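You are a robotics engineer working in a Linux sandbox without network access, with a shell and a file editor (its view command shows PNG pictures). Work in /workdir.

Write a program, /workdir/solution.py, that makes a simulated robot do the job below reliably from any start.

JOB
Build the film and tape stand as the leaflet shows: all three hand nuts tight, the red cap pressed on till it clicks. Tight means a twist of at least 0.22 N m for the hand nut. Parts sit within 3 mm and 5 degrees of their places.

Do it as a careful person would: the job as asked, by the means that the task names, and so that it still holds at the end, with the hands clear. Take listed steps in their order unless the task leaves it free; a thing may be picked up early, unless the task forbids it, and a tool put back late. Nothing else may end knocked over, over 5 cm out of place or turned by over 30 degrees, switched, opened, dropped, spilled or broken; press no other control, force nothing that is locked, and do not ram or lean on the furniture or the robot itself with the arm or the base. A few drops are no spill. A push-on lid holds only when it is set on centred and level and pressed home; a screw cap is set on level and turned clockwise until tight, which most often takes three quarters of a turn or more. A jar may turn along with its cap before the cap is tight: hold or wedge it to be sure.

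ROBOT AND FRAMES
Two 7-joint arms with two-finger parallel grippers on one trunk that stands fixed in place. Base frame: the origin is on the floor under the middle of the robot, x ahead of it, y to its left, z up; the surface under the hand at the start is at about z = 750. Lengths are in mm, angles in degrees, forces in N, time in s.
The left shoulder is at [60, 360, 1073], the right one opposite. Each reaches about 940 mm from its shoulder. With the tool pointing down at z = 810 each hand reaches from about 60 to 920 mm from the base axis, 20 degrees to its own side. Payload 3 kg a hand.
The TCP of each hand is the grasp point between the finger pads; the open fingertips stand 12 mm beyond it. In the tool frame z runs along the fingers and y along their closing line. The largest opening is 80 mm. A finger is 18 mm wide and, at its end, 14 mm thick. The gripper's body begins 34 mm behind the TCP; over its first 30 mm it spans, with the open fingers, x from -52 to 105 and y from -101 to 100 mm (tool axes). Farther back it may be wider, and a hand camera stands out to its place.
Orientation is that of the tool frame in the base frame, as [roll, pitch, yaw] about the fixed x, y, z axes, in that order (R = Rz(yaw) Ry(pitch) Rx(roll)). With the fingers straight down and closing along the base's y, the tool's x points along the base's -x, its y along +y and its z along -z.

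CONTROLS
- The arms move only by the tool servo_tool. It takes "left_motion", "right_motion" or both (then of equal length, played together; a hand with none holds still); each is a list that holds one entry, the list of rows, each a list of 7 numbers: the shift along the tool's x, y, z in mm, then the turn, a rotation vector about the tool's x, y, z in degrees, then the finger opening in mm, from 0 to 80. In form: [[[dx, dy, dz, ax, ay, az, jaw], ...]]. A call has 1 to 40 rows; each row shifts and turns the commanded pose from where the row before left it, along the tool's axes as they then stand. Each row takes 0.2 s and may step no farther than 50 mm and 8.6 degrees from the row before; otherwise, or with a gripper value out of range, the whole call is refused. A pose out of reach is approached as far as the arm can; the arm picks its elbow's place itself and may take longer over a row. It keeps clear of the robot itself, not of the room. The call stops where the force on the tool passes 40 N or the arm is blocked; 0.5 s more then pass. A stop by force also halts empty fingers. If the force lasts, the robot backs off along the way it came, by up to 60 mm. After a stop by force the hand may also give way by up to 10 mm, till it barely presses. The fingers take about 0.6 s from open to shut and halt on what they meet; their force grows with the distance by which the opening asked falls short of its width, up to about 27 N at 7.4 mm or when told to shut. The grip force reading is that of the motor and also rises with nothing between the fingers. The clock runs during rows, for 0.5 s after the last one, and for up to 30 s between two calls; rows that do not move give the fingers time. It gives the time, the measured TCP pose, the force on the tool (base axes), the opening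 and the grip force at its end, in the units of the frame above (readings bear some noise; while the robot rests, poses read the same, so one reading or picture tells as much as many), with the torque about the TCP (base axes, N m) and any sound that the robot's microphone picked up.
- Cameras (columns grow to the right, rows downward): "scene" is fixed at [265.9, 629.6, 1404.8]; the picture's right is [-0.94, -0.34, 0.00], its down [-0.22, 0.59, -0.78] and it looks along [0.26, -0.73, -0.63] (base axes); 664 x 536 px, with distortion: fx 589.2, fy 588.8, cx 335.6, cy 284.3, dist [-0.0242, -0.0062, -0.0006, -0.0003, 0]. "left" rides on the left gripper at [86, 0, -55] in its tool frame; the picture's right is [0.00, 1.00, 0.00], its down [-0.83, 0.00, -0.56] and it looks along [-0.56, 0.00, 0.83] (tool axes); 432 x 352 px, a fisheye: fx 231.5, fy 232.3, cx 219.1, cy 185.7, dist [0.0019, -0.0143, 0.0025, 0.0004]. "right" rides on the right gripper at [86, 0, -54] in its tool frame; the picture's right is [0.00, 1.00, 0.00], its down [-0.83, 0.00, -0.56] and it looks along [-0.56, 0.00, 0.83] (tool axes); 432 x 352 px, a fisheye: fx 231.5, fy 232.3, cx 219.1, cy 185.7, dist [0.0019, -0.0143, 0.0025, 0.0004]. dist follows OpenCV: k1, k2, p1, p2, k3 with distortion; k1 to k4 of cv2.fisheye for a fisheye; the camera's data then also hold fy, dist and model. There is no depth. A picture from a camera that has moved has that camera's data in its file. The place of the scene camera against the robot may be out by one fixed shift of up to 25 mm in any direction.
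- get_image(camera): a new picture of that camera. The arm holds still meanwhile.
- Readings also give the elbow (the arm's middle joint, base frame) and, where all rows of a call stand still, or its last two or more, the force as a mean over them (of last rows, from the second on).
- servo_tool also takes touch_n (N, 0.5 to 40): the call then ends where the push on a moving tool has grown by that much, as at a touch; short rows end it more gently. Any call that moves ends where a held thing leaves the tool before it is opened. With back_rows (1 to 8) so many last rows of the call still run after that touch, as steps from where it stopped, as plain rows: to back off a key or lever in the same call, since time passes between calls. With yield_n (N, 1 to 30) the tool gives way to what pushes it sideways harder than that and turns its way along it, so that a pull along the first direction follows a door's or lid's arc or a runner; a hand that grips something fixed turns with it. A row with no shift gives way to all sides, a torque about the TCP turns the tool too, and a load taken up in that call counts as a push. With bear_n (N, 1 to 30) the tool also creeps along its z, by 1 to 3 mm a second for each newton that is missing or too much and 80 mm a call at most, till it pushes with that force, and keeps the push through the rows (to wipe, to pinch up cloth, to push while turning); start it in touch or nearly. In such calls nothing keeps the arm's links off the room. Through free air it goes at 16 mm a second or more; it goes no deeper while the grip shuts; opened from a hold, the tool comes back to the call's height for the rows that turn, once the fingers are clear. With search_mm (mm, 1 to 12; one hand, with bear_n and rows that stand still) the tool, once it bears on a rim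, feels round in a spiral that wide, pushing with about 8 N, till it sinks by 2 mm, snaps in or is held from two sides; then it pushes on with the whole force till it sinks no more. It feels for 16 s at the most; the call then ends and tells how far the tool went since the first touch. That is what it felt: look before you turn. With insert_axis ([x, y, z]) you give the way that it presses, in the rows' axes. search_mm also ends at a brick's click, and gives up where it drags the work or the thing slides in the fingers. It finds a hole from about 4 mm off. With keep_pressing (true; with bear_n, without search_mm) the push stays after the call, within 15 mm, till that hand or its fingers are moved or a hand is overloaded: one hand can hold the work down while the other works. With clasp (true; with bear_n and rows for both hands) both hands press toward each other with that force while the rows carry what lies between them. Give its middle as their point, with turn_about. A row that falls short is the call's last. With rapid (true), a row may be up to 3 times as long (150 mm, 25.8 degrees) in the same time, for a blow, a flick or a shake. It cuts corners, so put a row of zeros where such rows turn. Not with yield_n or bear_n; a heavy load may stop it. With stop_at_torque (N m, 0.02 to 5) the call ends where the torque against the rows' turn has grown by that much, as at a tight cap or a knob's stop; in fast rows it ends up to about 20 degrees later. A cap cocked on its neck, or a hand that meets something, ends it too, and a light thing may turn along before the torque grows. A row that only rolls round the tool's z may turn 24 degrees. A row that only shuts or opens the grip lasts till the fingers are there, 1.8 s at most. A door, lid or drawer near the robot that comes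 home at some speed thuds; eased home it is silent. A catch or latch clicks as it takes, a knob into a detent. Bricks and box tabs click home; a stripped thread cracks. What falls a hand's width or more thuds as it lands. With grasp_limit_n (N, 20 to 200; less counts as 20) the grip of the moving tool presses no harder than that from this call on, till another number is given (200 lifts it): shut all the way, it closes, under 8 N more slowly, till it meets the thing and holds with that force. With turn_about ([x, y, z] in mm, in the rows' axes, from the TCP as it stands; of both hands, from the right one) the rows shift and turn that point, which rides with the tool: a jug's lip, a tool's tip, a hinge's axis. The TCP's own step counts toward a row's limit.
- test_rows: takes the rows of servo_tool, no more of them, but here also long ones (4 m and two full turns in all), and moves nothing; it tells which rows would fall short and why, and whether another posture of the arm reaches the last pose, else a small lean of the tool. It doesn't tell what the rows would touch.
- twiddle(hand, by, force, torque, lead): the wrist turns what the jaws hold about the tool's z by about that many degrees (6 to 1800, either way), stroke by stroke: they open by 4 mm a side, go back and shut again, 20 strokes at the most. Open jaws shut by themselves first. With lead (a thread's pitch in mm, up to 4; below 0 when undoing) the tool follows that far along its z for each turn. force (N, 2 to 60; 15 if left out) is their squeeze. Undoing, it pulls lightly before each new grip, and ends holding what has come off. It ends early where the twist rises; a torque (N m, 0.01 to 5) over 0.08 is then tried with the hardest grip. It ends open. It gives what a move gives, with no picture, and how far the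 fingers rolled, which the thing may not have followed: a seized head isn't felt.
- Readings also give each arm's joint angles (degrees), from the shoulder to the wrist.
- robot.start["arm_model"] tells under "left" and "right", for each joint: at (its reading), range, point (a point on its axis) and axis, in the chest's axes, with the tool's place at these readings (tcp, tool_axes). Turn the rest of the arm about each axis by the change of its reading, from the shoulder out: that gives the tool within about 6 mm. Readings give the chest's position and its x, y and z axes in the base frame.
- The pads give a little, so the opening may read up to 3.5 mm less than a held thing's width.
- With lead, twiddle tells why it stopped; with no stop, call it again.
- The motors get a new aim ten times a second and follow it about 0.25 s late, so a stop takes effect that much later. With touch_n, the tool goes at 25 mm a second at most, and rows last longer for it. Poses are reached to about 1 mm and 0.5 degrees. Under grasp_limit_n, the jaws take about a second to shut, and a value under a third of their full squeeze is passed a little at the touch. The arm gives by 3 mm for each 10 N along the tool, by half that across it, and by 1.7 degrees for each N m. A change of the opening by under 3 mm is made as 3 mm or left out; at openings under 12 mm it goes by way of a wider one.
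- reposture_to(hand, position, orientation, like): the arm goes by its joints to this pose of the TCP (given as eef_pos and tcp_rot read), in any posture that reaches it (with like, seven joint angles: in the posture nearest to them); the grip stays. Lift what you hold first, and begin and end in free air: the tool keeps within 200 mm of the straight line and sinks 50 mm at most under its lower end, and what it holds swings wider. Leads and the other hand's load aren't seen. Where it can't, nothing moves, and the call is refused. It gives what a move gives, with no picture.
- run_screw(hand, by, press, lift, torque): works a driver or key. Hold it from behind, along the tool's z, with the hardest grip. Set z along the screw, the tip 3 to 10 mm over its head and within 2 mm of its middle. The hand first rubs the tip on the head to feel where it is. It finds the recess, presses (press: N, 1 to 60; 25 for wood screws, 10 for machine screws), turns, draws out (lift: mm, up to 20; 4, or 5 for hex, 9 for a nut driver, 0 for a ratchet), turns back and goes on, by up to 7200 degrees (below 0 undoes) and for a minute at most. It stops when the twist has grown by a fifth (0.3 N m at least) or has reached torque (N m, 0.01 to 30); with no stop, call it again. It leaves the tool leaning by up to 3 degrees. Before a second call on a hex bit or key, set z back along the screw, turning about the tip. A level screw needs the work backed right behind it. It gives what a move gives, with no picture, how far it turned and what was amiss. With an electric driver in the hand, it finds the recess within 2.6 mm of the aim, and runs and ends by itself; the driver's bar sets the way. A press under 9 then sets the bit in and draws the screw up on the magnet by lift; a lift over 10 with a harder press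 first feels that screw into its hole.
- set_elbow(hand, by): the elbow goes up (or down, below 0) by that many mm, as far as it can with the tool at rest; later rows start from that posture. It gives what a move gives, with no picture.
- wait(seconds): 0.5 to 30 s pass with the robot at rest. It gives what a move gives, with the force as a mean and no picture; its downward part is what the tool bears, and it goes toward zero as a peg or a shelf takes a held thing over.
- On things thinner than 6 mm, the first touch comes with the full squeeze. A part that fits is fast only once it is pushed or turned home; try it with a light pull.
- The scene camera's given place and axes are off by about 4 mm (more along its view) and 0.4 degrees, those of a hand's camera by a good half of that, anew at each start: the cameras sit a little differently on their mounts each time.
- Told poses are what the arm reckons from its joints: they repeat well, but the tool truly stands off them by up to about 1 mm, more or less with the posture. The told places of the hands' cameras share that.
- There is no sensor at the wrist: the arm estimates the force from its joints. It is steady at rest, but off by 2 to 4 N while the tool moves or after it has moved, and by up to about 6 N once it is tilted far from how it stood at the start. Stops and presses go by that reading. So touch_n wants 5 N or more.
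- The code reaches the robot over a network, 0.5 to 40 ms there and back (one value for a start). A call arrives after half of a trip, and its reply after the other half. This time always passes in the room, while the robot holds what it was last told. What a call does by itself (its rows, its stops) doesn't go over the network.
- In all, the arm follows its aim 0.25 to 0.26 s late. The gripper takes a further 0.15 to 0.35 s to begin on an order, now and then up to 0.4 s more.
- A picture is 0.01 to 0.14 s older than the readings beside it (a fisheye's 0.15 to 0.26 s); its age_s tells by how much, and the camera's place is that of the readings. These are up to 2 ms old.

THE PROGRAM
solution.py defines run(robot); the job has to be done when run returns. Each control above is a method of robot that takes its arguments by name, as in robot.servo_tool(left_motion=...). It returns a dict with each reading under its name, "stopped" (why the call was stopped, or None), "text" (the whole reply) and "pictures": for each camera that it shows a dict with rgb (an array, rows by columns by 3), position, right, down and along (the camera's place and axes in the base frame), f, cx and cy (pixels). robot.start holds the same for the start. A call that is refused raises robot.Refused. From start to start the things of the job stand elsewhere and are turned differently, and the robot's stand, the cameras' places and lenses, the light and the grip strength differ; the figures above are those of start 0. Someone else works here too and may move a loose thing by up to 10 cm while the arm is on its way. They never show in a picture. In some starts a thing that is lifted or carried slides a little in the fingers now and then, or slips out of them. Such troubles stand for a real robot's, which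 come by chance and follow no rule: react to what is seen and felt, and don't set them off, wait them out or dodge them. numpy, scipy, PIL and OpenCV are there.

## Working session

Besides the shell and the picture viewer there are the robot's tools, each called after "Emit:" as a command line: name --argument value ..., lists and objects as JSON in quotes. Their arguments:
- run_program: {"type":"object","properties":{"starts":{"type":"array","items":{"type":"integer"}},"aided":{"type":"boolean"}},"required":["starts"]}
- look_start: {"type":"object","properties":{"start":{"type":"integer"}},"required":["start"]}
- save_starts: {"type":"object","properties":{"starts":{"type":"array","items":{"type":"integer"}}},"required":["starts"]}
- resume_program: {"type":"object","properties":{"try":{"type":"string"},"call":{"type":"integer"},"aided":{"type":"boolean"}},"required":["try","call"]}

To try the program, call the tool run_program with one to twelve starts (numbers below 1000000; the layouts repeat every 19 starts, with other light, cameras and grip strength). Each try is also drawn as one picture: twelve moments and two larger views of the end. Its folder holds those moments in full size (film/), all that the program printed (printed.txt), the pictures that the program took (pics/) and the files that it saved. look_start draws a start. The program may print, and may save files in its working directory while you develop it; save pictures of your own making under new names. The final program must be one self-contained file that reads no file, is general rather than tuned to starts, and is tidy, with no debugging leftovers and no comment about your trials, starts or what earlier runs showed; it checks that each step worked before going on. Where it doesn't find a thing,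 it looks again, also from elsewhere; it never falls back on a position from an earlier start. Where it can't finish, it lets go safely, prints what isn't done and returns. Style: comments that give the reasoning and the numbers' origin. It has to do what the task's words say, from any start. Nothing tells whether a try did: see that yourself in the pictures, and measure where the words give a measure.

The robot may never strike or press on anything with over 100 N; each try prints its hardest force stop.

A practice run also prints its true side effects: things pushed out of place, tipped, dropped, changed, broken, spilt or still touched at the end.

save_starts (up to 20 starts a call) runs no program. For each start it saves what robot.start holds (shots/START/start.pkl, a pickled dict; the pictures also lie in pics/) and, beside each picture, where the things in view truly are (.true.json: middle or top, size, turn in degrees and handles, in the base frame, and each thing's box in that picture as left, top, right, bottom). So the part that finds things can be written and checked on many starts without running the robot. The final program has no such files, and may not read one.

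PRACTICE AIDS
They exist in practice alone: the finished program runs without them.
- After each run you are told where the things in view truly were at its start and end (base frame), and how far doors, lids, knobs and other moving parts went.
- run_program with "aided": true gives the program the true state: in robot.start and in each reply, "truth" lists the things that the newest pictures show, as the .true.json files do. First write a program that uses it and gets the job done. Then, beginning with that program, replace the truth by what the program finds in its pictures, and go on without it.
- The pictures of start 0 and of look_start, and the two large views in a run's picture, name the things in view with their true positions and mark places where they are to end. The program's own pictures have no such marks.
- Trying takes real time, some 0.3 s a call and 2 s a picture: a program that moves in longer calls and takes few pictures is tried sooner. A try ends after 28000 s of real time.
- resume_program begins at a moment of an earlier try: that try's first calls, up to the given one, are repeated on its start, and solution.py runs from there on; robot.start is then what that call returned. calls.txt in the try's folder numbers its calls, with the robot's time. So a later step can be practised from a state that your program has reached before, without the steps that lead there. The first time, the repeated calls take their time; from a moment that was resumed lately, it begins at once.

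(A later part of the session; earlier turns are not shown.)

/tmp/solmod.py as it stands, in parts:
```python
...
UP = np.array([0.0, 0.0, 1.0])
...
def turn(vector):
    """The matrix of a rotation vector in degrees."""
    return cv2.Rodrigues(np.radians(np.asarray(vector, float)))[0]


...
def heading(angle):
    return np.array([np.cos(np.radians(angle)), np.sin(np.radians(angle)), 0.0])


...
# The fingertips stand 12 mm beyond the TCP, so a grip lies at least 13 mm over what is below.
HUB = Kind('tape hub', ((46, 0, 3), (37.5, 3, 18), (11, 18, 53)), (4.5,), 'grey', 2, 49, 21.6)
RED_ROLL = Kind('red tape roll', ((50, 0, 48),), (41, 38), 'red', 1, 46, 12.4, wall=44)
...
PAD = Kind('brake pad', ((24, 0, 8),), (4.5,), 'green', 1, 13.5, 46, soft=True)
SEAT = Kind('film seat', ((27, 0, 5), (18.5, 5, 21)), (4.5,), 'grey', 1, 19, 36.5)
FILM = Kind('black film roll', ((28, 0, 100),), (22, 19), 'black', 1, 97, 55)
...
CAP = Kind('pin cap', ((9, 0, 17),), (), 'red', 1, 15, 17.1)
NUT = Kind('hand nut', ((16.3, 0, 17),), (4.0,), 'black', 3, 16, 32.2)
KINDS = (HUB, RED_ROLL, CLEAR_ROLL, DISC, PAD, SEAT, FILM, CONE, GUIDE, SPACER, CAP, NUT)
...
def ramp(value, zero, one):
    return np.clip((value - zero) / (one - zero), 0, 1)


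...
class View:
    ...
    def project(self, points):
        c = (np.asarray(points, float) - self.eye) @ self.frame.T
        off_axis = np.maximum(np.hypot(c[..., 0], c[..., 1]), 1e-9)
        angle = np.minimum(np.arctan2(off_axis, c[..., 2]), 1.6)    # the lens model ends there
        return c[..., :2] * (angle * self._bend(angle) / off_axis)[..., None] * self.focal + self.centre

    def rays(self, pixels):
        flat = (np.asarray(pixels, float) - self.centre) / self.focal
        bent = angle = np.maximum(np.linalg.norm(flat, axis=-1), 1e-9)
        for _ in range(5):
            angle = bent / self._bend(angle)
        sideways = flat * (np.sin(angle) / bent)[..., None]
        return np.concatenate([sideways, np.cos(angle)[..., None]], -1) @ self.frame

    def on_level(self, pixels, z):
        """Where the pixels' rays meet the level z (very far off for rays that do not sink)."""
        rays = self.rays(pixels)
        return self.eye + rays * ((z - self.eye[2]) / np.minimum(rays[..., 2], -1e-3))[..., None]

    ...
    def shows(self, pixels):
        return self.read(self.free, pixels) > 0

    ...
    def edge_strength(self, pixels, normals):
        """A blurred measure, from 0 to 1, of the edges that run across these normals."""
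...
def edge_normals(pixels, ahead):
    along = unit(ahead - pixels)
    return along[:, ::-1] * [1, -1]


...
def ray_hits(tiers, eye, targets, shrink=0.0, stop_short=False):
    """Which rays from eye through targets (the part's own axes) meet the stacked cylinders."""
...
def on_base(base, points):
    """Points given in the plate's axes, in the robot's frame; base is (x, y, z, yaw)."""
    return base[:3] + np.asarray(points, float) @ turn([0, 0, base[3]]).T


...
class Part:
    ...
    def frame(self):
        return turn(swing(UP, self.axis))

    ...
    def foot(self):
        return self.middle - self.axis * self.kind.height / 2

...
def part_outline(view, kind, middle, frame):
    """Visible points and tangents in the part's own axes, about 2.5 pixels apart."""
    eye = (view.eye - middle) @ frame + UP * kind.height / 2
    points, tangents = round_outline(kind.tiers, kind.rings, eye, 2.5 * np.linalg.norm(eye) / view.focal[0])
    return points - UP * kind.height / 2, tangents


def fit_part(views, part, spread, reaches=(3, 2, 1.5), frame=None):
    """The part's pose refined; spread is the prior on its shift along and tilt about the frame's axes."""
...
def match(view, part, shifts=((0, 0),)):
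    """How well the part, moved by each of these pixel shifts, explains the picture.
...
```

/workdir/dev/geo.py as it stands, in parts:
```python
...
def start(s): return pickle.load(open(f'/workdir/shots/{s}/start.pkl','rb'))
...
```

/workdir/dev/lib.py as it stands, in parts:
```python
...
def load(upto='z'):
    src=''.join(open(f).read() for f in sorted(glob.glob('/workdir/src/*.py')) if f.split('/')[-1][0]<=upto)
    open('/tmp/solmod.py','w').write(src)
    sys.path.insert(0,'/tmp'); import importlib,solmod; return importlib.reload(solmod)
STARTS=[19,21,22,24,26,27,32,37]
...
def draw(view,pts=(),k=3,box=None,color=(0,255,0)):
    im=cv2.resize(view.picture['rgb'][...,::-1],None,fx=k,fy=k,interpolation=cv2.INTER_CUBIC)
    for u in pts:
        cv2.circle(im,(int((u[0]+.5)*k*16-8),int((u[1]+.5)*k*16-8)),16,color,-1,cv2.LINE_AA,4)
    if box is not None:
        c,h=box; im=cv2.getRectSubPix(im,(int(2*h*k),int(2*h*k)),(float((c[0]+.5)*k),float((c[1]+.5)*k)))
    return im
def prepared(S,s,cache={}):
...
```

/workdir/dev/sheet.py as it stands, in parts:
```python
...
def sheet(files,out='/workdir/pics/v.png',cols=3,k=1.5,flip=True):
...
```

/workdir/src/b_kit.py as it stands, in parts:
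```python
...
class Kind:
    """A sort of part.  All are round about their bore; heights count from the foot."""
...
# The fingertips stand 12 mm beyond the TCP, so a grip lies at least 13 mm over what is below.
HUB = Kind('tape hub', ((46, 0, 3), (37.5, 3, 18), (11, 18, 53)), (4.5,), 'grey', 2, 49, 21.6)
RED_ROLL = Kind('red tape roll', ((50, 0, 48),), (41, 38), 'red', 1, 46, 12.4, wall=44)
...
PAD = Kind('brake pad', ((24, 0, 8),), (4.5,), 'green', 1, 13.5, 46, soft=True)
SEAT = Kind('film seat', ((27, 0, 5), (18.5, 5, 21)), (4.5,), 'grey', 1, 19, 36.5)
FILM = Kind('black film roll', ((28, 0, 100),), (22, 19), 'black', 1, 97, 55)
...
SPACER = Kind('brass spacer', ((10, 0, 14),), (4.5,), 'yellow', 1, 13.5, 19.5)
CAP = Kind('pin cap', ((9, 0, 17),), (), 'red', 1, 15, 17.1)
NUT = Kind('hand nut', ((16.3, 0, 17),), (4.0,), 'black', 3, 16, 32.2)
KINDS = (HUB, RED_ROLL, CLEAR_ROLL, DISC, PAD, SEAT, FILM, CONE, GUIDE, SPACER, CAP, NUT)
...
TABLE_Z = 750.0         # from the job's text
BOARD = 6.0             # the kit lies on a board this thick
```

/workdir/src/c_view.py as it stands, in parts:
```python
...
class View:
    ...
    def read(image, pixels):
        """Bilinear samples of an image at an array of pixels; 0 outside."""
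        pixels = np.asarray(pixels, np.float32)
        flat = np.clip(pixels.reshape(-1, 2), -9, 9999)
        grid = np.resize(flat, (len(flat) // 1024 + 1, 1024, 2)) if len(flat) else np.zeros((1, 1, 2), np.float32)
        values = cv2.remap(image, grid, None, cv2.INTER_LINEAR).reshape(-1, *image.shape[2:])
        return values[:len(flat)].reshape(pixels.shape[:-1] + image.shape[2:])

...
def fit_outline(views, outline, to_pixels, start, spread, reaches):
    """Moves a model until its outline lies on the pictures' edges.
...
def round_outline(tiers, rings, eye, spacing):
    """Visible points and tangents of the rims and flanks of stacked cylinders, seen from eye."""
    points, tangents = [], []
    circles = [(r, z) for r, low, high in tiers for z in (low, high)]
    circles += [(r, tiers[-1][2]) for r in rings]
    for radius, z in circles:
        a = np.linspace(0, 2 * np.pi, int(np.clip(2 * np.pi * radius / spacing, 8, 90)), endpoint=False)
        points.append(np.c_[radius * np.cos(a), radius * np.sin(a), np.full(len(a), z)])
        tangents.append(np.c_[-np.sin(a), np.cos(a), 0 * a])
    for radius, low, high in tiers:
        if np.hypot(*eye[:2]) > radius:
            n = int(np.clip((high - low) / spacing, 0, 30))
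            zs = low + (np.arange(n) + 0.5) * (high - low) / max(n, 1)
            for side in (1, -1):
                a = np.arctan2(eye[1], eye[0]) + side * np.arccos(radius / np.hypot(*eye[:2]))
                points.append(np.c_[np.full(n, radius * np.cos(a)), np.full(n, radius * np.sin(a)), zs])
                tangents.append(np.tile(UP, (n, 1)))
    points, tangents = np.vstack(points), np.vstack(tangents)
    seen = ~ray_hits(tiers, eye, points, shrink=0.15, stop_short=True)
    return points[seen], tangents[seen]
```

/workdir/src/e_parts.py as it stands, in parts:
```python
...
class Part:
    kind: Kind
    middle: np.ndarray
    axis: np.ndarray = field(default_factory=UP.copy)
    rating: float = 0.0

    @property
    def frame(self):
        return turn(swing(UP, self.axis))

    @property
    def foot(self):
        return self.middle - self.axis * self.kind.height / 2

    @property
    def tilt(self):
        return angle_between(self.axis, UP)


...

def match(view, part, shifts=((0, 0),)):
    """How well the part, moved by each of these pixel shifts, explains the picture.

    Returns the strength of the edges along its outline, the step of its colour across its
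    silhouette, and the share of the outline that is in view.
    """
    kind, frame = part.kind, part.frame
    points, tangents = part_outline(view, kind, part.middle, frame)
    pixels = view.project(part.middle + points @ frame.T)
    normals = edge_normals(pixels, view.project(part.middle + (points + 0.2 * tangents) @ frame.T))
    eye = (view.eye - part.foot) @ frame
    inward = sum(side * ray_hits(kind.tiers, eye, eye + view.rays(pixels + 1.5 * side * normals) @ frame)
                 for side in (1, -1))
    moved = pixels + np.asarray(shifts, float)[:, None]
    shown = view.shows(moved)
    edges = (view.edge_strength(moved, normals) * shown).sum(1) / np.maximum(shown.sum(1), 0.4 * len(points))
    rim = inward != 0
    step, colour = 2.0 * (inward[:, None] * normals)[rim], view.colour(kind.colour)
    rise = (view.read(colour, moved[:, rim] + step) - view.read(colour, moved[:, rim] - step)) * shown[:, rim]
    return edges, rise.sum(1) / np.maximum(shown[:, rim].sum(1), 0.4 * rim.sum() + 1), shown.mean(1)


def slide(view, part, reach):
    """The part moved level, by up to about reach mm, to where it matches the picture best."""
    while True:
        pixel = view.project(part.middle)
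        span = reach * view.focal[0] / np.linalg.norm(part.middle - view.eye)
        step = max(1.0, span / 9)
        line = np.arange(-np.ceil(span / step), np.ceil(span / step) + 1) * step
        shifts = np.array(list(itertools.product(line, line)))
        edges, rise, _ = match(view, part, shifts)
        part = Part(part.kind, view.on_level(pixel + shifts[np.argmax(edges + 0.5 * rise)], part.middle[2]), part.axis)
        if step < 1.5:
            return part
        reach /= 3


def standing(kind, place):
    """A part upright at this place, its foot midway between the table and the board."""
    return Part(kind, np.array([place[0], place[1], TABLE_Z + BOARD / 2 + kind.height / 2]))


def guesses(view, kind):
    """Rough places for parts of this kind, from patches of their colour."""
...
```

View /workdir/pics/v.png

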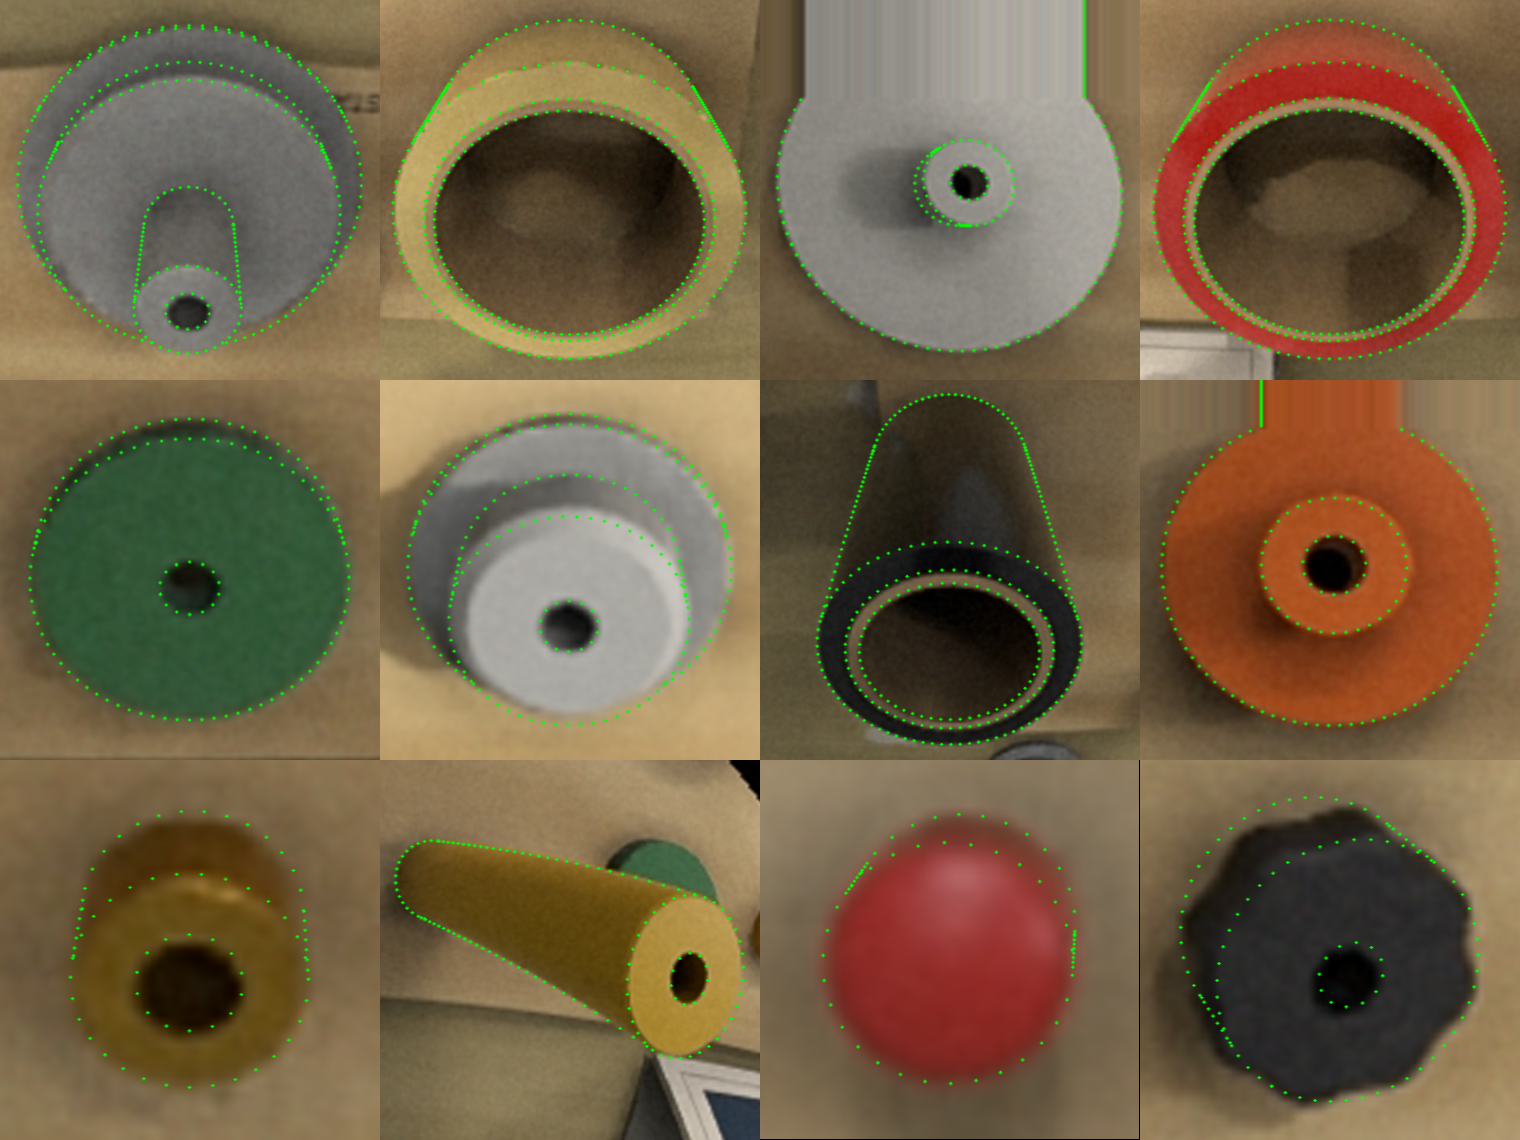

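```bash
cd /workdir; export OMP_NUM_THREADS=1 OPENBLAS_NUM_THREADS=1; cat > /tmp/t7.py <<'E'
import sys,time;sys.path.insert(0,'dev')
from lib import *;from sheet import sheet
S=load()
c=[]
for s in (21,24,19,27):
    D=prepared(S,s)
    for t in D['truth']:
        if t['name'] not in('hand nut','pin cap','film seat','tape hub'):continue
        k=[k for k in S.KINDS if k.name==t['name']][0];P=S.Part(k,np.array(t['centre']))
        for v in D['views']:
            V=v['V'];d=P.middle-V.eye;el=np.degrees(np.arcsin(-d[2]/np.linalg.norm(d)))
            if S.match(V,P)[2][0]>.95 and el<50 and t['tilt']==0: c.append((np.linalg.norm(d)*(1+el/100),t['name'],V,P,el))
c.sort(key=lambda x:x[0]);ims=[]
for n,m in(('hand nut',4),('pin cap',4),('film seat',2),('tape hub',2)):
    for d,_,V,P,el in [x for x in c if x[1]==n][:m]:
        q=S.fit_part([V],P,(5,5,.01,.01,.01));k=P.kind
        pts=V.project(q.middle+S.part_outline(V,k,q.middle,q.frame)[0]@q.frame.T)
        h=np.ptp(pts,axis=0).max()/2+6;kk=170/h
        im=draw(V,pts,kk,((pts.max(0)+pts.min(0))/2,h));im=(255*(im/255.)**.6).astype('u1');cv2.putText(im,f'el{el:.0f}',(5,18),0,.6,(0,255,255));ims.append(im)
sheet(ims,cols=4,k=1,flip=True)
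E
python3 /tmp/t7.py
```

```text
(no output)
```

View /workdir/pics/v.png

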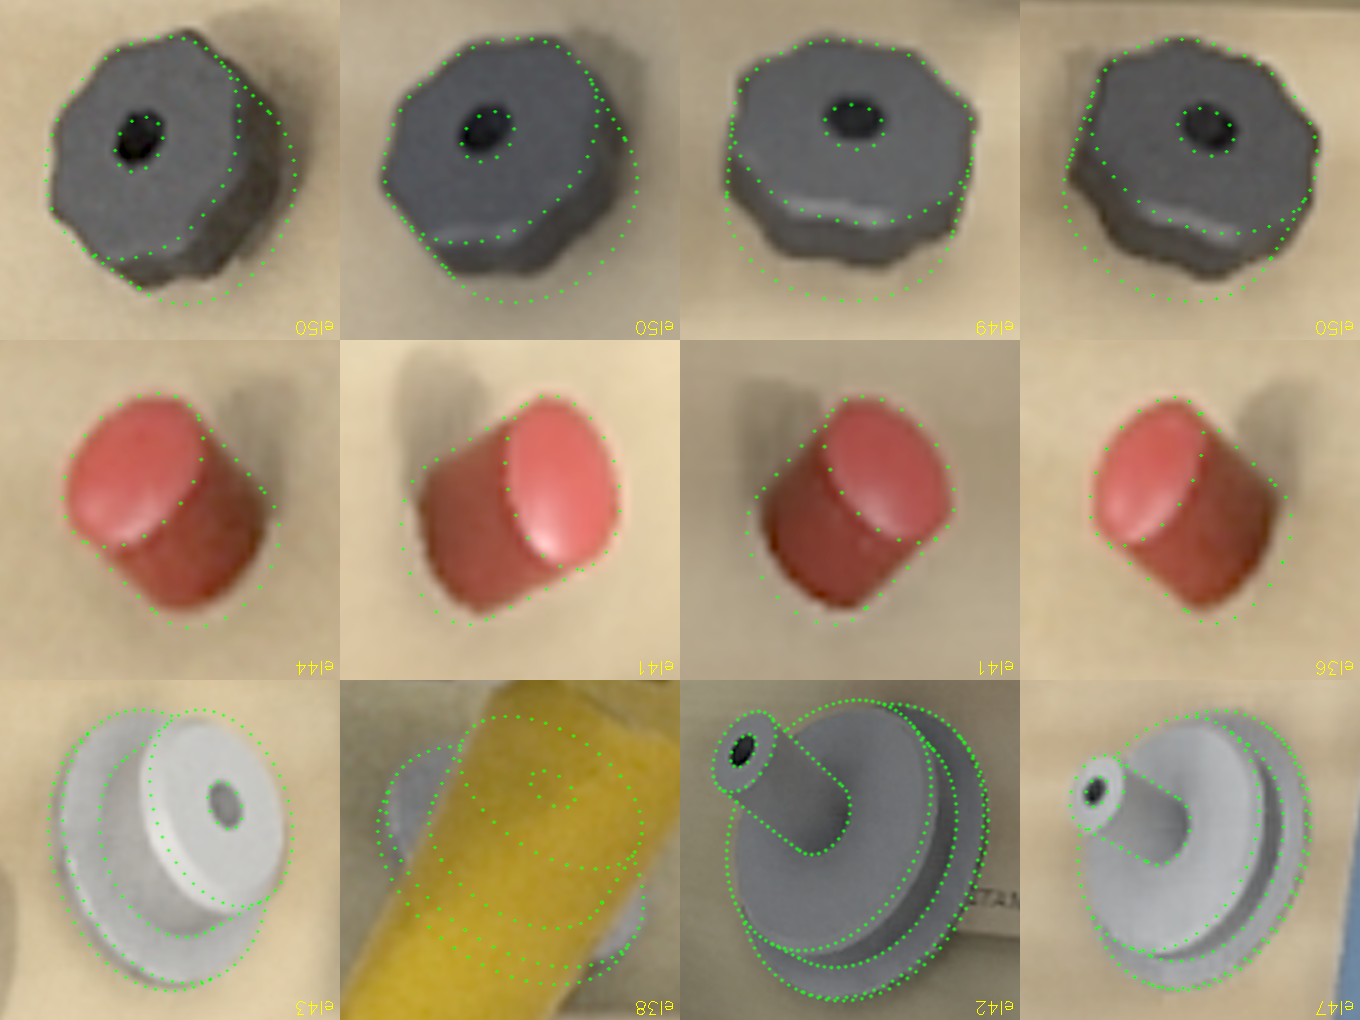

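```bash
cd /workdir; export OMP_NUM_THREADS=1 OPENBLAS_NUM_THREADS=1; python3 - <<'E'
p='src/b_kit.py';s=open(p).read()
s=s.replace("((46, 0, 3), (37.5, 3, 18), (11, 18, 53))","((46, 0, 3), (37.5, 3, 16), (36, 16, 18), (11, 18, 53))")
s=s.replace("((27, 0, 5), (18.5, 5, 21))","((27, 0, 5), (18.5, 5, 18), (16.5, 18, 21))")
s=s.replace("((9, 0, 17),)","((8.8, 0, 16),)").replace("((16.3, 0, 17),), (4.0,)","((9, 0, 7), (16.2, 7, 17)), (3.5,)")
open(p,'w').write(s)
p='src/c_view.py';s=open(p).read()
s=s.replace("""    circles = [(r, z) for r, low, high in tiers for z in (low, high)]
""","""    # A thin tier on top of another stands for a chamfer, which has no lower rim of its own.
    circles = [(r, high) for r, _, high in tiers] + [(r, low) for r, low, high in tiers if low == 0 or high - low > 3]
""")
open(p,'w').write(s)
E
cat > /tmp/t8.py <<'E'
import sys,time;sys.path.insert(0,'dev')
from lib import *;from sheet import sheet
S=load()
np.set_printoptions(precision=1,suppress=True,linewidth=200)
acc={};sz={}
for s in STARTS:
    D=prepared(S,s)
    for t in D['truth']:
        if t['tilt']:continue
        k=[k for k in S.KINDS if k.name==t['name']][0];sz[k.name]=(t['size'],np.diff(t['foot_top_z']))
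        P=S.Part(k,np.array([*t['centre'][:2],t['foot_top_z'][0]+k.height/2]))
        circ=[(r,h) for r,l,h in k.tiers]+[(r,l) for r,l,h in k.tiers if l==0 or h-l>3]+[(r,k.height) for r in k.rings]
        for side in('left','right'):
            Vs=[v['V'] for v in D['views'] if v['side']==side and S.match(v['V'],P)[2][0]>.7 and np.linalg.norm(v['V'].eye-P.middle)<340]
            Vs.sort(key=lambda V:np.linalg.norm(V.eye-P.middle));Vs=Vs[:5]
            if len(Vs)<3:continue
            q=S.fit_part(Vs,P,(5,5,.5,.01,.01),(4,3,2,1.5))
            def outline(V,p):
                pts,tan=S.part_outline(V,k,q.middle,np.eye(3));pts=pts+S.UP*k.height/2
                m=tan[:,2]==0;pts,tan=pts[m],tan[m]
                idx=np.argmin([np.hypot(np.hypot(*pts[:,:2].T)-r,pts[:,2]-z) for r,z in circ],0)
                return np.c_[pts,idx],np.c_[tan,0*idx]
            def topix(V,p,X):
                i=X[:,3].astype(int);Y=X[:,:3].copy();d=p[2:].reshape(-1,2)[i];r=np.array(circ)[i,0]
                Y[:,:2]*=(1+d[:,0]/r)[:,None];Y[:,2]+=d[:,1];return V.project(q.foot+Y+[p[0],p[1],0])
            p,_=S.fit_outline(Vs,outline,topix,np.zeros(2+2*len(circ)),np.r_[1,1,np.full(2*len(circ),2.)],(2,1.5,1.5))
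            acc.setdefault(k.name,(circ,[]))[1].append(p[2:].reshape(-1,2)+[0,q.foot[2]-t['foot_top_z'][0]])
for n,(c,a) in acc.items(): print(n,sz[n],len(a),' '.join(f'{ci}->{np.array(ci)+m}' for ci,m in zip(c,np.median(a,0))))
E
python3 /tmp/t8.py
```

```text
tape hub ([92.0, 92.0, 53.0], array([53.])) 12 (46, 3)->[46.   2.5] (37.5, 16)->[37.2 14.2] (36, 18)->[37.1 15. ] (11, 53)->[10.8 52.8] (46, 0)->[46.  -0.2] (37.5, 3)->[37.2  2.8] (11, 18)->[11.  17.8] (4.5, 53)->[ 4.2 53.1]
clear tape roll ([100.0, 100.0, 48.0], array([48.])) 6 (50, 48)->[49.8 47.8] (50, 0)->[49.7  0.5] (41, 48)->[40.3 47.1] (38, 48)->[37.9 48.6]
cover disc ([92.0, 92.0, 19.0], array([19.])) 14 (46, 3)->[45.8  2.6] (11, 19)->[10.8 18.3] (46, 0)->[45.6  1. ] (11, 3)->[10.7  2.6] (4.5, 19)->[ 3.9 18.8]
red tape roll ([100.0, 100.0, 48.0], array([48.])) 8 (50, 48)->[49.8 47.4] (50, 0)->[49.8  0.6] (41, 48)->[40.7 48.1] (38, 48)->[37.9 48.1]
brake pad ([48.0, 48.0, 8.0], array([8.])) 5 (24, 8)->[23.6  7.9] (24, 0)->[23.8  0.7] (4.5, 8)->[4.  8.3]
film seat ([54.0, 54.0, 21.0], array([21.])) 7 (27, 5)->[26.9  4.5] (18.5, 18)->[18.4 17.4] (16.5, 21)->[15.7 21.2] (27, 0)->[27.  -0.1] (18.5, 5)->[18.6  5.1] (4.5, 21)->[ 4.1 21.1]
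film cone ([54.0, 54.0, 33.0], array([33.])) 10 (18.5, 14)->[18.5 14.2] (27, 18)->[26.9 18.5] (10.4, 33)->[10.7 32.6] (18.5, 0)->[17.6  0.9] (27, 14)->[26.5 14.4] (10.4, 18)->[10.6 18.6] (4.5, 33)->[ 4.2 32.9]
brass spacer ([20.0, 20.0, 14.0], array([14.])) 12 (10, 14)->[ 9.9 13.6] (10, 0)->[9.8 0.3] (4.5, 14)->[ 4.1 14.1]
film guide ([22.0, 22.0, 100.0], array([100.])) 8 (11, 100)->[10.9 99.8] (11, 0)->[10.6  0.2] (3.5, 100)->[  3.1 100.3]
pin cap ([18.0, 18.0, 17.0], array([17.])) 11 (8.8, 16)->[ 8.8 15.3] (8.8, 0)->[8.6 0.6]
hand nut ([34.0, 34.0, 17.0], array([17.])) 28 (9, 7)->[9. 7.] (16.2, 17)->[17.  15.6] (9, 0)->[ 9. -0.] (16.2, 7)->[16.9  6.5] (3.5, 17)->[ 3.8 17.3]
black film roll ([56.0, 56.0, 100.0], array([100.])) 6 (28, 100)->[27.9 98.9] (28, 0)->[27.7 -0.1] (22, 100)->[21.8 99.4] (19, 100)->[19.  99.5]
```

```bash
cd /workdir; export OMP_NUM_THREADS=1 OPENBLAS_NUM_THREADS=1; python3 - <<'E'
p='src/b_kit.py';s=open(p).read()
a=s.index("HUB = Kind");b=s.index("KINDS =")
s=s[:a]+'''HUB = Kind('tape hub', ((46, 0, 2.7), (37.2, 2.7, 15), (34.5, 15, 18), (11, 18, 53)), (4.2,), 'grey', 2, 49, 21.6)
RED_ROLL = Kind('red tape roll', ((49.8, 0, 48),), (40.8, 38), 'red', 1, 46, 12.4, wall=44)
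CLEAR_ROLL = Kind('clear tape roll', ((49.8, 0, 48),), (38,), 'tan', 1, 46, 12.4, wall=44)
DISC = Kind('cover disc', ((45.8, 0, 2.7), (10.8, 2.7, 18.7)), (4.1,), 'white', 2, 17, 21.4)
PAD = Kind('brake pad', ((23.8, 0, 8),), (4.1,), 'green', 1, 13.5, 46, soft=True)
SEAT = Kind('film seat', ((27, 0, 4.7), (18.5, 4.7, 18), (15.7, 18, 21)), (4.1,), 'grey', 1, 19, 36.5)
FILM = Kind('black film roll', ((27.9, 0, 99.5),), (21.8, 19), 'black', 1, 97, 55)
CONE = Kind('film cone', ((18.5, 0, 14.2), (27, 14.2, 18.3), (10.7, 18.3, 33)), (4.2,), 'orange', 1, 32, 20.2)
GUIDE = Kind('film guide', ((10.9, 0, 100),), (3.1,), 'yellow', 1, 96, 21.4)
SPACER = Kind('brass spacer', ((9.9, 0, 14),), (4.1,), 'yellow', 1, 13.5, 19.5)
CAP = Kind('pin cap', ((8.8, 0, 15.5),), (), 'red', 1, 15, 17.1)
NUT = Kind('hand nut', ((9, 0, 6.5), (16.7, 6.5, 16.5)), (3.8,), 'black', 3, 16, 32.2)
'''+s[b:]
s=s.replace("BOARD = 6.0 ","SHEET = (420.0, 297.0)  # the leaflet is an A3 sheet that leans on a rest behind the kit\nBOARD = 6.0 ")
s=s.replace("the kit lies on a board this thick","the kit lies on a board this thick, some parts half off its edge")
open(p,'w').write(s)

p='src/e_parts.py';s=open(p).read()
a=s.index("def match(");b=s.index("def standing(")
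s=s[:a]+'''def match(view, part, shifts=((0, 0),)):
    """How well the part, moved by each of these pixel shifts, explains the picture.

    The rating adds the mean strength of the edges along the outline (about 0.7 on a real part)
    and half the step of its colour across the silhouette (about 0.4).  The evidence sums the same
    over all points, less what chance gives, so that the shape that explains the most wins.
    Also returns the share of the outline that is in view.
    """
    kind, frame = part.kind, part.frame
    points, tangents = part_outline(view, kind, part.middle, frame)
    pixels = view.project(part.middle + points @ frame.T)
    normals = edge_normals(pixels, view.project(part.middle + (points + 0.2 * tangents) @ frame.T))
    eye = (view.eye - part.foot) @ frame
    inward = sum(side * ray_hits(kind.tiers, eye, eye + view.rays(pixels + 1.5 * side * normals) @ frame)
                 for side in (1, -1))
    moved = pixels + np.asarray(shifts, float)[:, None]
    shown = view.shows(moved)
    rim = inward != 0
    step, colour = 2.0 * (inward[:, None] * normals)[rim], view.colour(kind.colour)
    edges = (view.edge_strength(moved, normals) * shown).sum(1)
    rise = ((view.read(colour, moved[:, rim] + step) - view.read(colour, moved[:, rim] - step)) * shown[:, rim]).sum(1)
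    count, rim_count = shown.sum(1), shown[:, rim].sum(1)
    rating = edges / np.maximum(count, 0.3 * len(rim)) + 0.5 * rise / np.maximum(rim_count, 0.3 * rim.sum() + 1)
    return rating, edges - 0.4 * count + 0.5 * (rise - 0.3 * rim_count), shown.mean(1)


def judge(views, part):
    """Sets the part's rating (that of its best view) and evidence (summed), and returns it."""
    scores = np.array([match(view, part) for view in views]).reshape(-1, 3)
    part.rating = max(scores[:, 0] * ramp(scores[:, 2], -0.5, 0.5), default=0.0)
    part.evidence = np.maximum(scores[:, 1], -5).sum()      # in one view it may be hidden
    return part


def slide(view, part, reach):
    """The part moved level, by up to about reach mm, to where it matches the picture best."""
    while True:
        pixel = view.project(part.middle)
        span = reach * view.focal[0] / np.linalg.norm(part.middle - view.eye)
        step = max(1.0, span / 8)
        line = np.arange(-np.ceil(span / step), np.ceil(span / step) + 1) * step
        shifts = np.array(list(itertools.product(line, line)))
        best = shifts[np.argmax(match(view, part, shifts)[1])]
        part = Part(part.kind, view.on_level(pixel + best, part.middle[2]), part.axis)
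        if step < 1.5:
            return part
        reach /= 3


'''+s[b:]
s=s.replace("    rating: float = 0.0\n","    rating: float = 0.0\n    evidence: float = 0.0\n")
s+='''def settle(views, part):
    """The best pose near this one for a part that stands on the table, the board or the board's edge."""
    views = sorted((v for v in views if match(v, part)[2][0] > 0.3), key=lambda v: np.linalg.norm(v.eye - part.middle))[:4]
    starts = [part]
    if part.kind is FILM:       # its ends lie too far apart for one fit to find a lean of 10 degrees
        top = part.middle + part.axis * part.kind.height / 2
        for axis in (turn(10 * heading(a)) @ UP for a in range(0, 360, 60)):
            starts.append(Part(part.kind, top - axis * part.kind.height / 2 - 2 * UP, axis))
    small = part.kind.radius < 20       # too small for a lean to show, and it rarely has one
    fits = [fit_part(views, p, (6, 6, 3, *[1.5 if small else 10] * 2), (5, 3, 2, 1.5, 1.5)) for p in starts]
    return max((judge(views, p) for p in fits), key=lambda p: p.evidence)


def overlap(a, b):
    return np.linalg.norm((a.middle - b.middle)[:2]) < 0.6 * (a.kind.radius + b.kind.radius)


def find_parts(views, wanted, allowed):
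    """Up to wanted[kind] standing parts of each kind, at places that allowed(part, view) admits.

    All kinds compete for each place, so that a disc is not taken for a hub or a roll's shadow for a nut.
    """
    rough = []
    for view, kind in itertools.product(views, wanted):
        for guess in guesses(view, kind):
            if allowed(guess, view):
                part = slide(view, guess, 0.6 * kind.radius + 0.2 * kind.height + 4)
                part = judge([view], fit_part([view], part, (5, 5, 2, 3, 3), (3, 2)))
                if part.rating > 0.65:
                    rough.append(part)
    distinct = []
    for part in sorted(rough, key=lambda p: -p.rating):
        if not any(p.kind is part.kind and np.linalg.norm(p.middle - part.middle) < 9 for p in distinct):
            distinct.append(part)
    found = []
    for part in sorted((settle(views, p) for p in distinct), key=lambda p: -p.evidence):
        room = sum(p.kind is part.kind for p in found) < wanted[part.kind]
        if room and part.rating > 0.75 and part.evidence > 0 and not any(overlap(part, p) for p in found):
            found.append(part)
    return found


# ---------------------------------------------------------------------------------------------
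# The leaflet, as an obstacle
# ---------------------------------------------------------------------------------------------

def sheet_axes(sheet):
    """The middle of the leaflet's lower edge, and unit vectors along that edge, up its slope and back.

    sheet is (x, y, yaw, lean).
    """
    frame = turn([0, 0, sheet[2]]) @ turn([0, sheet[3], 0])
    return np.array([sheet[0], sheet[1], TABLE_Z + 1]), frame[:, 1], frame[:, 2], frame[:, 0]


def find_leaflet(views, base):
    """The pose of the white sheet behind the base, or None."""
    half = SHEET[0] / 2
    edge = [(across, 0, 1, 0) for across in np.arange(5 - half, half, 10)]
    edge += [(side * half, up, 0, side) for side in (1, -1) for up in np.arange(10, SHEET[1], 7)]
    edge = np.array(edge)           # across, up, and the tangent's two parts
    inward = np.c_[-edge[:, 3], edge[:, 2]]

    def to_pixels(view, sheet, points):
        origin, across, up, _ = sheet_axes(sheet)
        return view.project(origin + points[:, :1] * across + points[:, 1:2] * up)

    def whiteness(sheet):
        total = 0.0
        for view in views:
            inside, outside = (to_pixels(view, sheet, edge[:, :2] + k * inward) for k in (5, -5))
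            white = view.colour('white')
            total += ((view.read(white, inside) - view.read(white, outside)) * view.shows(inside) * view.shows(outside)).sum()
        return total

    # Search back from the base, then sideways, then the lean, twice over.
    sheet = np.array([*on_base(base, [230, 0, 0])[:2], base[3], 30.0])
    for axis, steps in 2 * ((0, np.arange(-100, 151, 4)), (1, np.arange(-200, 201, 4)), (3, np.arange(-12, 13, 3))):
        sheet = max((sheet + step * np.eye(4)[axis] for step in steps), key=whiteness)
    sheet, _ = fit_outline(views, lambda view, p: (edge[:, :2], edge[:, 2:]), to_pixels, sheet, (8, 8, 5, 5), (5, 3, 2))
    return sheet if whiteness(sheet) > 25 else None


def behind_leaflet(sheet, eye, point):
    """Whether the sheet lies on the line of sight to this point: its drawings look like parts."""
    origin, across, up, back = sheet_axes(sheet)
    spot = eye + (point - eye) * ((origin - eye) @ back) / ((point - eye) @ back + 1e-9) - origin
    return (point - origin) @ back > -5 and abs(spot @ across) < SHEET[0] / 2 and spot @ up > -5


'''
open(p,'w').write(s)
E
cat > /tmp/t9.py <<'E'
import sys,time;sys.path.insert(0,'dev')
from lib import *;from sheet import sheet
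S=load()
np.set_printoptions(precision=1,suppress=True,linewidth=200)
for s in STARTS:
    D=prepared(S,s);b=D['cal']['left']['b']
    Vs=[v['V'] for v in D['views'] if v['tag']=='survey']
    t0=time.time();sh=S.find_leaflet(Vs,b);t1=time.time()
    def allowed(p,V):
        r=p.middle-b
        return not S.behind_leaflet(sh,V.eye,p.middle) and not(abs(r[0])<60 and abs(r[1])<172)
    F=S.find_parts(Vs,{k:k.count for k in S.KINDS},allowed)
    print(s,'sheet',sh-[*b[:2],0,0],len(F),f'{t1-t0:.1f} {time.time()-t1:.1f}s','minrating %.2f minev %.0f'%(min(p.rating for p in F),min(p.evidence for p in F)))
    for t in D['truth']:
        c=[p for p in F if p.kind.name==t['name']]
        if not c: print('   MISSING',t['name']);continue
        p=min(c,key=lambda p:np.linalg.norm(p.middle-t['centre']));e=p.middle-t['centre']
        if np.abs(e).max()>2.5 or abs(p.tilt-t['tilt'])>2.5 or t['tilt']: print('   ',t['name'],e,'tilt %.1f/%d r%.2f ev%.0f'%(p.tilt,t['tilt'],p.rating,p.evidence))
E
python3 /tmp/t9.py
```

```text
Traceback (most recent call last):
  File "/tmp/t9.py", line 12, in <module>
    F=S.find_parts(Vs,{k:k.count for k in S.KINDS},allowed)
  File "/tmp/solmod.py", line 557, in find_parts
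    if allowed(guess, view):
       ~~~~~~~^^^^^^^^^^^^^
  File "/tmp/t9.py", line 10, in allowed
    r=p.middle-b
      ~~~~~~~~^~
ValueError: operands could not be broadcast together with shapes (3,) (4,) 
```

```bash
cd /workdir; export OMP_NUM_THREADS=1 OPENBLAS_NUM_THREADS=1; sed -i 's/r=p.middle-b$/r=p.middle-b[:3]/' /tmp/t9.py; python3 /tmp/t9.py
```

```text
19 sheet [233.6  -0.6  -0.   28.2] 16 0.4 5.2s minrating 1.05 minev 56
    brake pad [-1.1 -0.8  0.8] tilt 4.0/0 r1.19 ev56
    black film roll [-0.7 -0.4 -1.6] tilt 10.8/12 r1.16 ev188
21 sheet [235.8   0.1   0.2  27.8] 16 0.4 4.9s minrating 0.98 minev 35
    cover disc [ 1.6 -0.  -0.6] tilt 5.2/5 r1.23 ev185
    tape hub [-0.8 -0.9 -0.3] tilt 6.4/6 r1.11 ev235
    brake pad [ 1.4 -0.6 -3.1] tilt 3.1/14 r0.98 ev35
22 sheet [232.6   0.8   0.1  27.9] 16 0.3 4.8s minrating 1.01 minev 52
    clear tape roll [-0.2 -0.5 -0.1] tilt 5.7/6 r1.01 ev179
24 sheet [233.6  -1.2  -0.   29. ] 16 0.4 5.1s minrating 1.02 minev 53
    tape hub [-0.8  1.4 -1. ] tilt 4.4/5 r1.13 ev193
    tape hub [-0.8  2.1 -0.5] tilt 7.7/8 r1.05 ev239
    brake pad [ 0.9 -0.5 -0.9] tilt 7.7/0 r1.25 ev133
26 sheet [234.3  -0.5  -0.2  27.7] 16 0.4 4.6s minrating 1.03 minev 65
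    cover disc [-1.5  1.5 -2.3] tilt 5.8/5 r1.27 ev174
27 sheet [234.7  -0.3   0.   28.5] 16 0.4 5.2s minrating 1.07 minev 36
    tape hub [-0.9 -0.3 -1.1] tilt 5.4/5 r1.09 ev186
    brake pad [-0.2 -1.4 -0.3] tilt 2.7/0 r1.16 ev36
    black film roll [ 1.4 -2.2 -2.5] tilt 1.2/0 r1.08 ev197
    pin cap [ 0.  -1.4 -2.7] tilt 0.4/0 r1.22 ev56
32 sheet [233.9  -0.7  -0.1  28.1] 16 0.4 4.8s minrating 0.93 minev 59
    brake pad [-0.8 -1.4 -0.7] tilt 2.6/0 r1.25 ev142
    film seat [-0.8 -1.2 -0.4] tilt 8.1/8 r0.93 ev91
37 sheet [233.4   0.6   0.   27.8] 16 0.3 4.9s minrating 0.98 minev 52
    clear tape roll [-0.6 -0.4  0.4] tilt 6.1/6 r0.98 ev166
    cover disc [-1.2 -1.1  2.7] tilt 0.9/0 r1.18 ev220
    brake pad [-0.6 -0.4 -1.2] tilt 3.7/0 r1.16 ev67
    film seat [-1.  -0.3 -0.3] tilt 2.8/0 r1.06 ev165
    black film roll [ 0.9 -0.4 -0.9] tilt 9.3/10 r1.10 ev176
```

```bash
cd /workdir; for d in 009 010 011 012; do echo == $d; cut -c1-230 runs/${d}_start9/printed.txt | sed 's/\[-*1[78][0-9.]*, -*[0-9.]*, \(-*[0-9.]*\)\]/y\1/' | head -14; done; grep -h -i "twid\|rolled" runs/01[012]_start9/printed.txt | cut -c1-420 | head -6; python3 - <<'E'
import pickle
s=pickle.load(open('/workdir/shots/0/start.pkl','rb'));print([j['range'] for j in s['arm_model']['left']['joints']] if 'joints' in s['arm_model']['left'] else s['arm_model']['left'])
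E
```

```text
== 009
down     t=206.8 [519.0, -334.5, 831.9] y-179.9 F [1.5, -3.0, 0.8] T [0.01, -0.03, 0.13] w 49.9 0.1 row 5 (right hand): the force on the tool passed its limit  
shut     t=208.6 [518.7, -336.0, 832.7] y179.9 F [1.2, -1.1, 0.3] T [0.0, 0.11, 0.25] w 0.0 16.7  
up       t=209.9 [513.3, -334.9, 979.6] y180.0 F [-0.2, -2.0, -0.3] T [0.21, -0.11, 0.14] w 0.0 16.2  
over     t=215.7 [521.6, 25.8, 872.1] y90.0 F [0.6, -1.3, 1.8] T [0.1, -0.16, 0.02] w 0.0 16.2  
lower    t=217.2 [522.7, 25.5, 863.1] y90.0 F [1.3, -2.2, 1.6] T [0.12, -0.02, -0.04] w 0.0 16.5 row 5 (right hand): the force on the tool changed by as muc 
search   t=234.3 [520.4, 28.4, 863.1] y89.5 F [0.5, -2.8, 8.5] T [0.2, -0.09, 0.16] w 0.0 16.3  {'the right tool went since the first touch': [-2.4, 2.8, 0.0]}
lower    t=235.4 [520.5, 28.0, 863.2] y89.0 F [1.6, -1.8, 2.5] T [0.14, -0.07, 0.1] w 0.0 16.1 row 3 (right hand): the force on the tool changed by as muc 
search   t=252.5 [519.7, 31.0, 863.3] y85.5 F [2.8, 1.9, 7.1] T [-0.05, 0.05, 0.07] w 0.0 16.8  {'the right tool went since the first touch': [-1.1, 3.1, 0.0]}
lower    t=253.5 [518.5, 30.5, 863.3] y85.9 F [0.8, 0.0, 1.4] T [0.28, 0.08, 0.1] w 0.0 16.0 row 2 (right hand): the force on the tool changed by as muc 
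search   t=267.7 [509.5, 26.1, 863.0] y81.6 F [6.0, -10.0, 9.4] T [0.12, -0.21, 0.07] w 0.0 16.9  {'the right tool went since the first touch': [-8.9, -4.2, -0.1]}
lower    t=268.6 [509.4, 26.1, 863.0] y81.9 F [2.5, -2.1, 1.7] T [0.17, 0.09, 0.16] w 0.0 16.4 row 2 (right hand): the force on the tool changed by as muc 
search   t=277.8 [498.2, 28.3, 829.4] y80.6 F [-0.1, -2.7, 1.7] T [0.3, -0.16, 0.18] w 0.0 16.8 row 3 (right hand): it sank and bears again, or is held fro {'the right tool went since the first touch': [-11.4, 2.2, -3
open     t=279.4 [495.3, 29.3, 830.0] y80.7 F [-7.0, -1.8, 2.5] T [0.31, -0.31, 0.16] w 8.0 0.0  
away     t=280.7 [498.5, 28.4, 989.5] y89.9 F [0.9, 0.2, -2.0] T [0.03, -0.02, -0.01] w 9.9 0.1  
== 010
press10  t=437.2 [484.0, -167.2, 883.8] y180.0 F [-0.2, -2.1, 9.2] T [0.12, 0.01, 0.18] w 17.1 20.6  
press18  t=438.7 [483.9, -167.3, 882.6] y179.9 F [-0.1, -2.0, 17.3] T [0.11, 0.07, 0.16] w 17.0 21.2  
press26  t=440.2 [484.3, -167.2, 878.0] y-180.0 F [-2.7, -3.4, 25.5] T [0.04, 0.14, 0.1] w 17.3 21.5  {'heard': 'snap'}
open     t=442.0 [484.3, -167.3, 878.0] y-179.9 F [3.0, -1.6, 2.2] T [0.09, 0.17, 0.11] w 30.1 0.1  
   truth pin cap [484.0, -167.0, 875.0] 0 -104.0 [866.0, 883.0]
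down     t=451.3 [722.4, -143.2, 768.1] y180.0 F [2.5, -0.3, 2.1] T [-0.09, 0.11, 0.05] w 50.1 0.1  
shut     t=452.7 [722.4, -143.2, 768.1] y180.0 F [2.5, -0.4, 1.9] T [-0.08, 0.11, 0.05] w 19.5 21.5  
up       t=454.4 [721.2, -141.4, 980.6] y180.0 F [1.0, -2.1, -0.1] T [0.14, -0.04, 0.15] w 19.5 21.3  
over     t=459.1 [537.9, -217.1, 943.9] y180.0 F [1.7, -1.3, 1.1] T [0.08, 0.02, 0.0] w 19.5 20.8  
lower    t=461.5 [538.5, -217.7, 909.8] y180.0 F [0.2, -1.8, 2.2] T [0.13, -0.11, 0.3] w 19.5 21.1  
open     t=462.9 [538.5, -217.7, 909.8] y180.0 F [0.1, -1.9, 2.5] T [0.12, -0.1, 0.3] w 29.4 0.1  
away     t=463.9 [538.4, -217.3, 980.1] y180.0 F [0.5, -1.6, 0.1] T [0.17, -0.09, 0.08] w 29.4 0.0  
   truth brass spacer [538.0, -217.0, 905.0] 0 -94.0 [898.0, 912.0]
down     t=470.3 [694.2, 7.2, 771.8] y179.9 F [-0.3, -1.7, 2.9] T [0.25, -0.23, 0.35] w 56.5 0.1  
== 011
twid     t=489.8 [538.1, -217.7, 935.2] y119.5 F [1.5, -2.3, -0.6] T [0.21, 0.06, 0.21] w 48.0 0.1  {'fingers rolled': 60.0, 'strokes': 1}
      [76.7, 6.5, -59.9, 136.9, 8.9, 39.7, 70.6] None
   truth [([538.0, -217.0, 928.0], 7.0, 0)]
twid     t=507.0 [537.6, -217.3, 934.9] y119.4 F [1.7, -1.8, 0.6] T [0.05, -0.08, 0.3] w 48.0 0.0  {'fingers rolled': 180.0, 'strokes': 2}
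      [57.1, 4.2, -40.3, 137.0, 4.2, 39.4, 74.2] None
   truth [([538.0, -217.0, 927.0], -173.0, 0)]
twid     t=535.4 [538.1, -217.7, 933.6] y119.4 F [0.6, -0.1, -0.7] T [0.02, 0.04, 0.22] w 48.0 0.0  {'fingers rolled': 360.0, 'strokes': 3}
      [36.7, 3.7, -20.0, 136.9, 1.9, 39.5, 75.8] None
   truth [([538.0, -218.0, 926.0], -173.0, 0)]
twid     t=596.7 [538.0, -217.7, 930.1] y119.4 F [2.1, -1.4, -0.1] T [0.14, 0.13, 0.18] w 48.0 0.0  {'fingers rolled': 900.0, 'strokes': 6}
      [17.8, 4.1, -1.0, 136.5, -1.2, 39.8, 78.2] None
   truth [([538.0, -218.0, 923.0], 7.0, 0)]
twid     t=655.2 [537.8, -217.1, 927.9] y-154.5 F [0.5, -0.8, 0.2] T [-0.05, -0.24, 0.09] w 48.2 0.2 t the wrist rose to the torque asked for {'fingers rolled': 680.0, 'strokes': 6}
      [10.0, 4.3, 6.9, 136.8, -2.9, 39.1, -6.4] the twist at the wrist rose to the torque asked for
== 012
roll -10 -144.5 Tz 0.2 w 48.2   [-94.0, 48.0, -90.0]
roll -10 -134.6 Tz 0.21 w 48.2   [-94.0, 48.0, -90.0]
roll 10 -144.5 Tz 0.17 w 48.2   [-94.0, 48.0, -90.0]
roll 10 -154.5 Tz 0.12 w 48.2   [-94.0, 48.0, -90.0]
roll 4 -157.7 Tz 0.51 w 31.0   [-94.0, 46.0, -90.0]
roll 4 -161.6 Tz 0.67 w 31.0   [-94.0, 42.0, -90.0]
roll 4 -165.8 Tz 0.58 w 31.7   [-94.0, 40.0, -90.0]
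roll 4 -169.8 Tz 0.36 w 32.3   [-94.0, 40.0, -90.0]
roll 4 -173.7 Tz 0.25 w 32.8   [-94.0, 40.0, -90.0]
roll 4 -178.0 Tz 0.27 w 33.3   [-94.0, 40.0, -90.0]
roll 4 178.3 Tz 0.29 w 33.3   [-94.0, 40.0, -90.0]
roll 4 174.1 Tz 0.29 w 33.4   [-94.0, 40.0, -90.0]
roll 4 169.8 Tz 0.31 w 33.3   [-94.0, 40.0, -90.0]
roll 4 165.9 Tz 0.25 w 33.0   [-94.0, 40.0, -90.0]
twid     t=489.8 [538.1, -217.7, 935.2] [179.5, 0.0, 119.5] F [1.5, -2.3, -0.6] T [0.21, 0.06, 0.21] w 48.0 0.1  {'fingers rolled': 60.0, 'strokes': 1}
twid     t=507.0 [537.6, -217.3, 934.9] [179.6, 0.1, 119.4] F [1.7, -1.8, 0.6] T [0.05, -0.08, 0.3] w 48.0 0.0  {'fingers rolled': 180.0, 'strokes': 2}
twid     t=535.4 [538.1, -217.7, 933.6] [179.9, 0.1, 119.4] F [0.6, -0.1, -0.7] T [0.02, 0.04, 0.22] w 48.0 0.0  {'fingers rolled': 360.0, 'strokes': 3}
twid     t=596.7 [538.0, -217.7, 930.1] [-179.4, 0.7, 119.4] F [2.1, -1.4, -0.1] T [0.14, 0.13, 0.18] w 48.0 0.0  {'fingers rolled': 900.0, 'strokes': 6}
twid     t=655.2 [537.8, -217.1, 927.9] [-178.7, -0.3, -154.5] F [0.5, -0.8, 0.2] T [-0.05, -0.24, 0.09] w 48.2 0.2 t the wrist rose to the torque asked for {'fingers rolled': 680.0, 'strokes': 6}
{'at': [13.76, 16.59, 6.55, 96.16, -1.99, 67.33, 20.61], 'range': [[-164.0, 164.0], [-99.0, 99.0], [-164.0, 164.0], [6.0, 174.0], [-164.0, 164.0], [-33.0, 179.0], [-209.0, 119.0]], 'point': [[60.0, 360.0, 0.0], [60.0, 360.0, 0.0], [147.6, 338.5, 302.9], [221.7, 310.7, 279.5], [583.7, 176.2, 207.8], [583.7, 176.2, 207.8], [666.0, 144.9, 100.8]], 'axis': [[0.0, 0.0, -1.0], [0.2378, 0.9713, 0.0], [-0.2772, 0.0679, -0.9584], [0.3425, 0.939, -0.0326], [-0.8627, 0.328, 0.3848], [0.3552, 0.9348, -0.0005], [-0.0004, 0.0007, 1.0]], 'slides': [False, False, False, False, False, False, False], 'tcp': [666.0, 144.8, 0.8], 'tool_axes': [[-1.0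, 0.0034, -0.0004], [0.0034, 1.0, -0.0007], [0.0004, -0.0007, -1.0]]}
```

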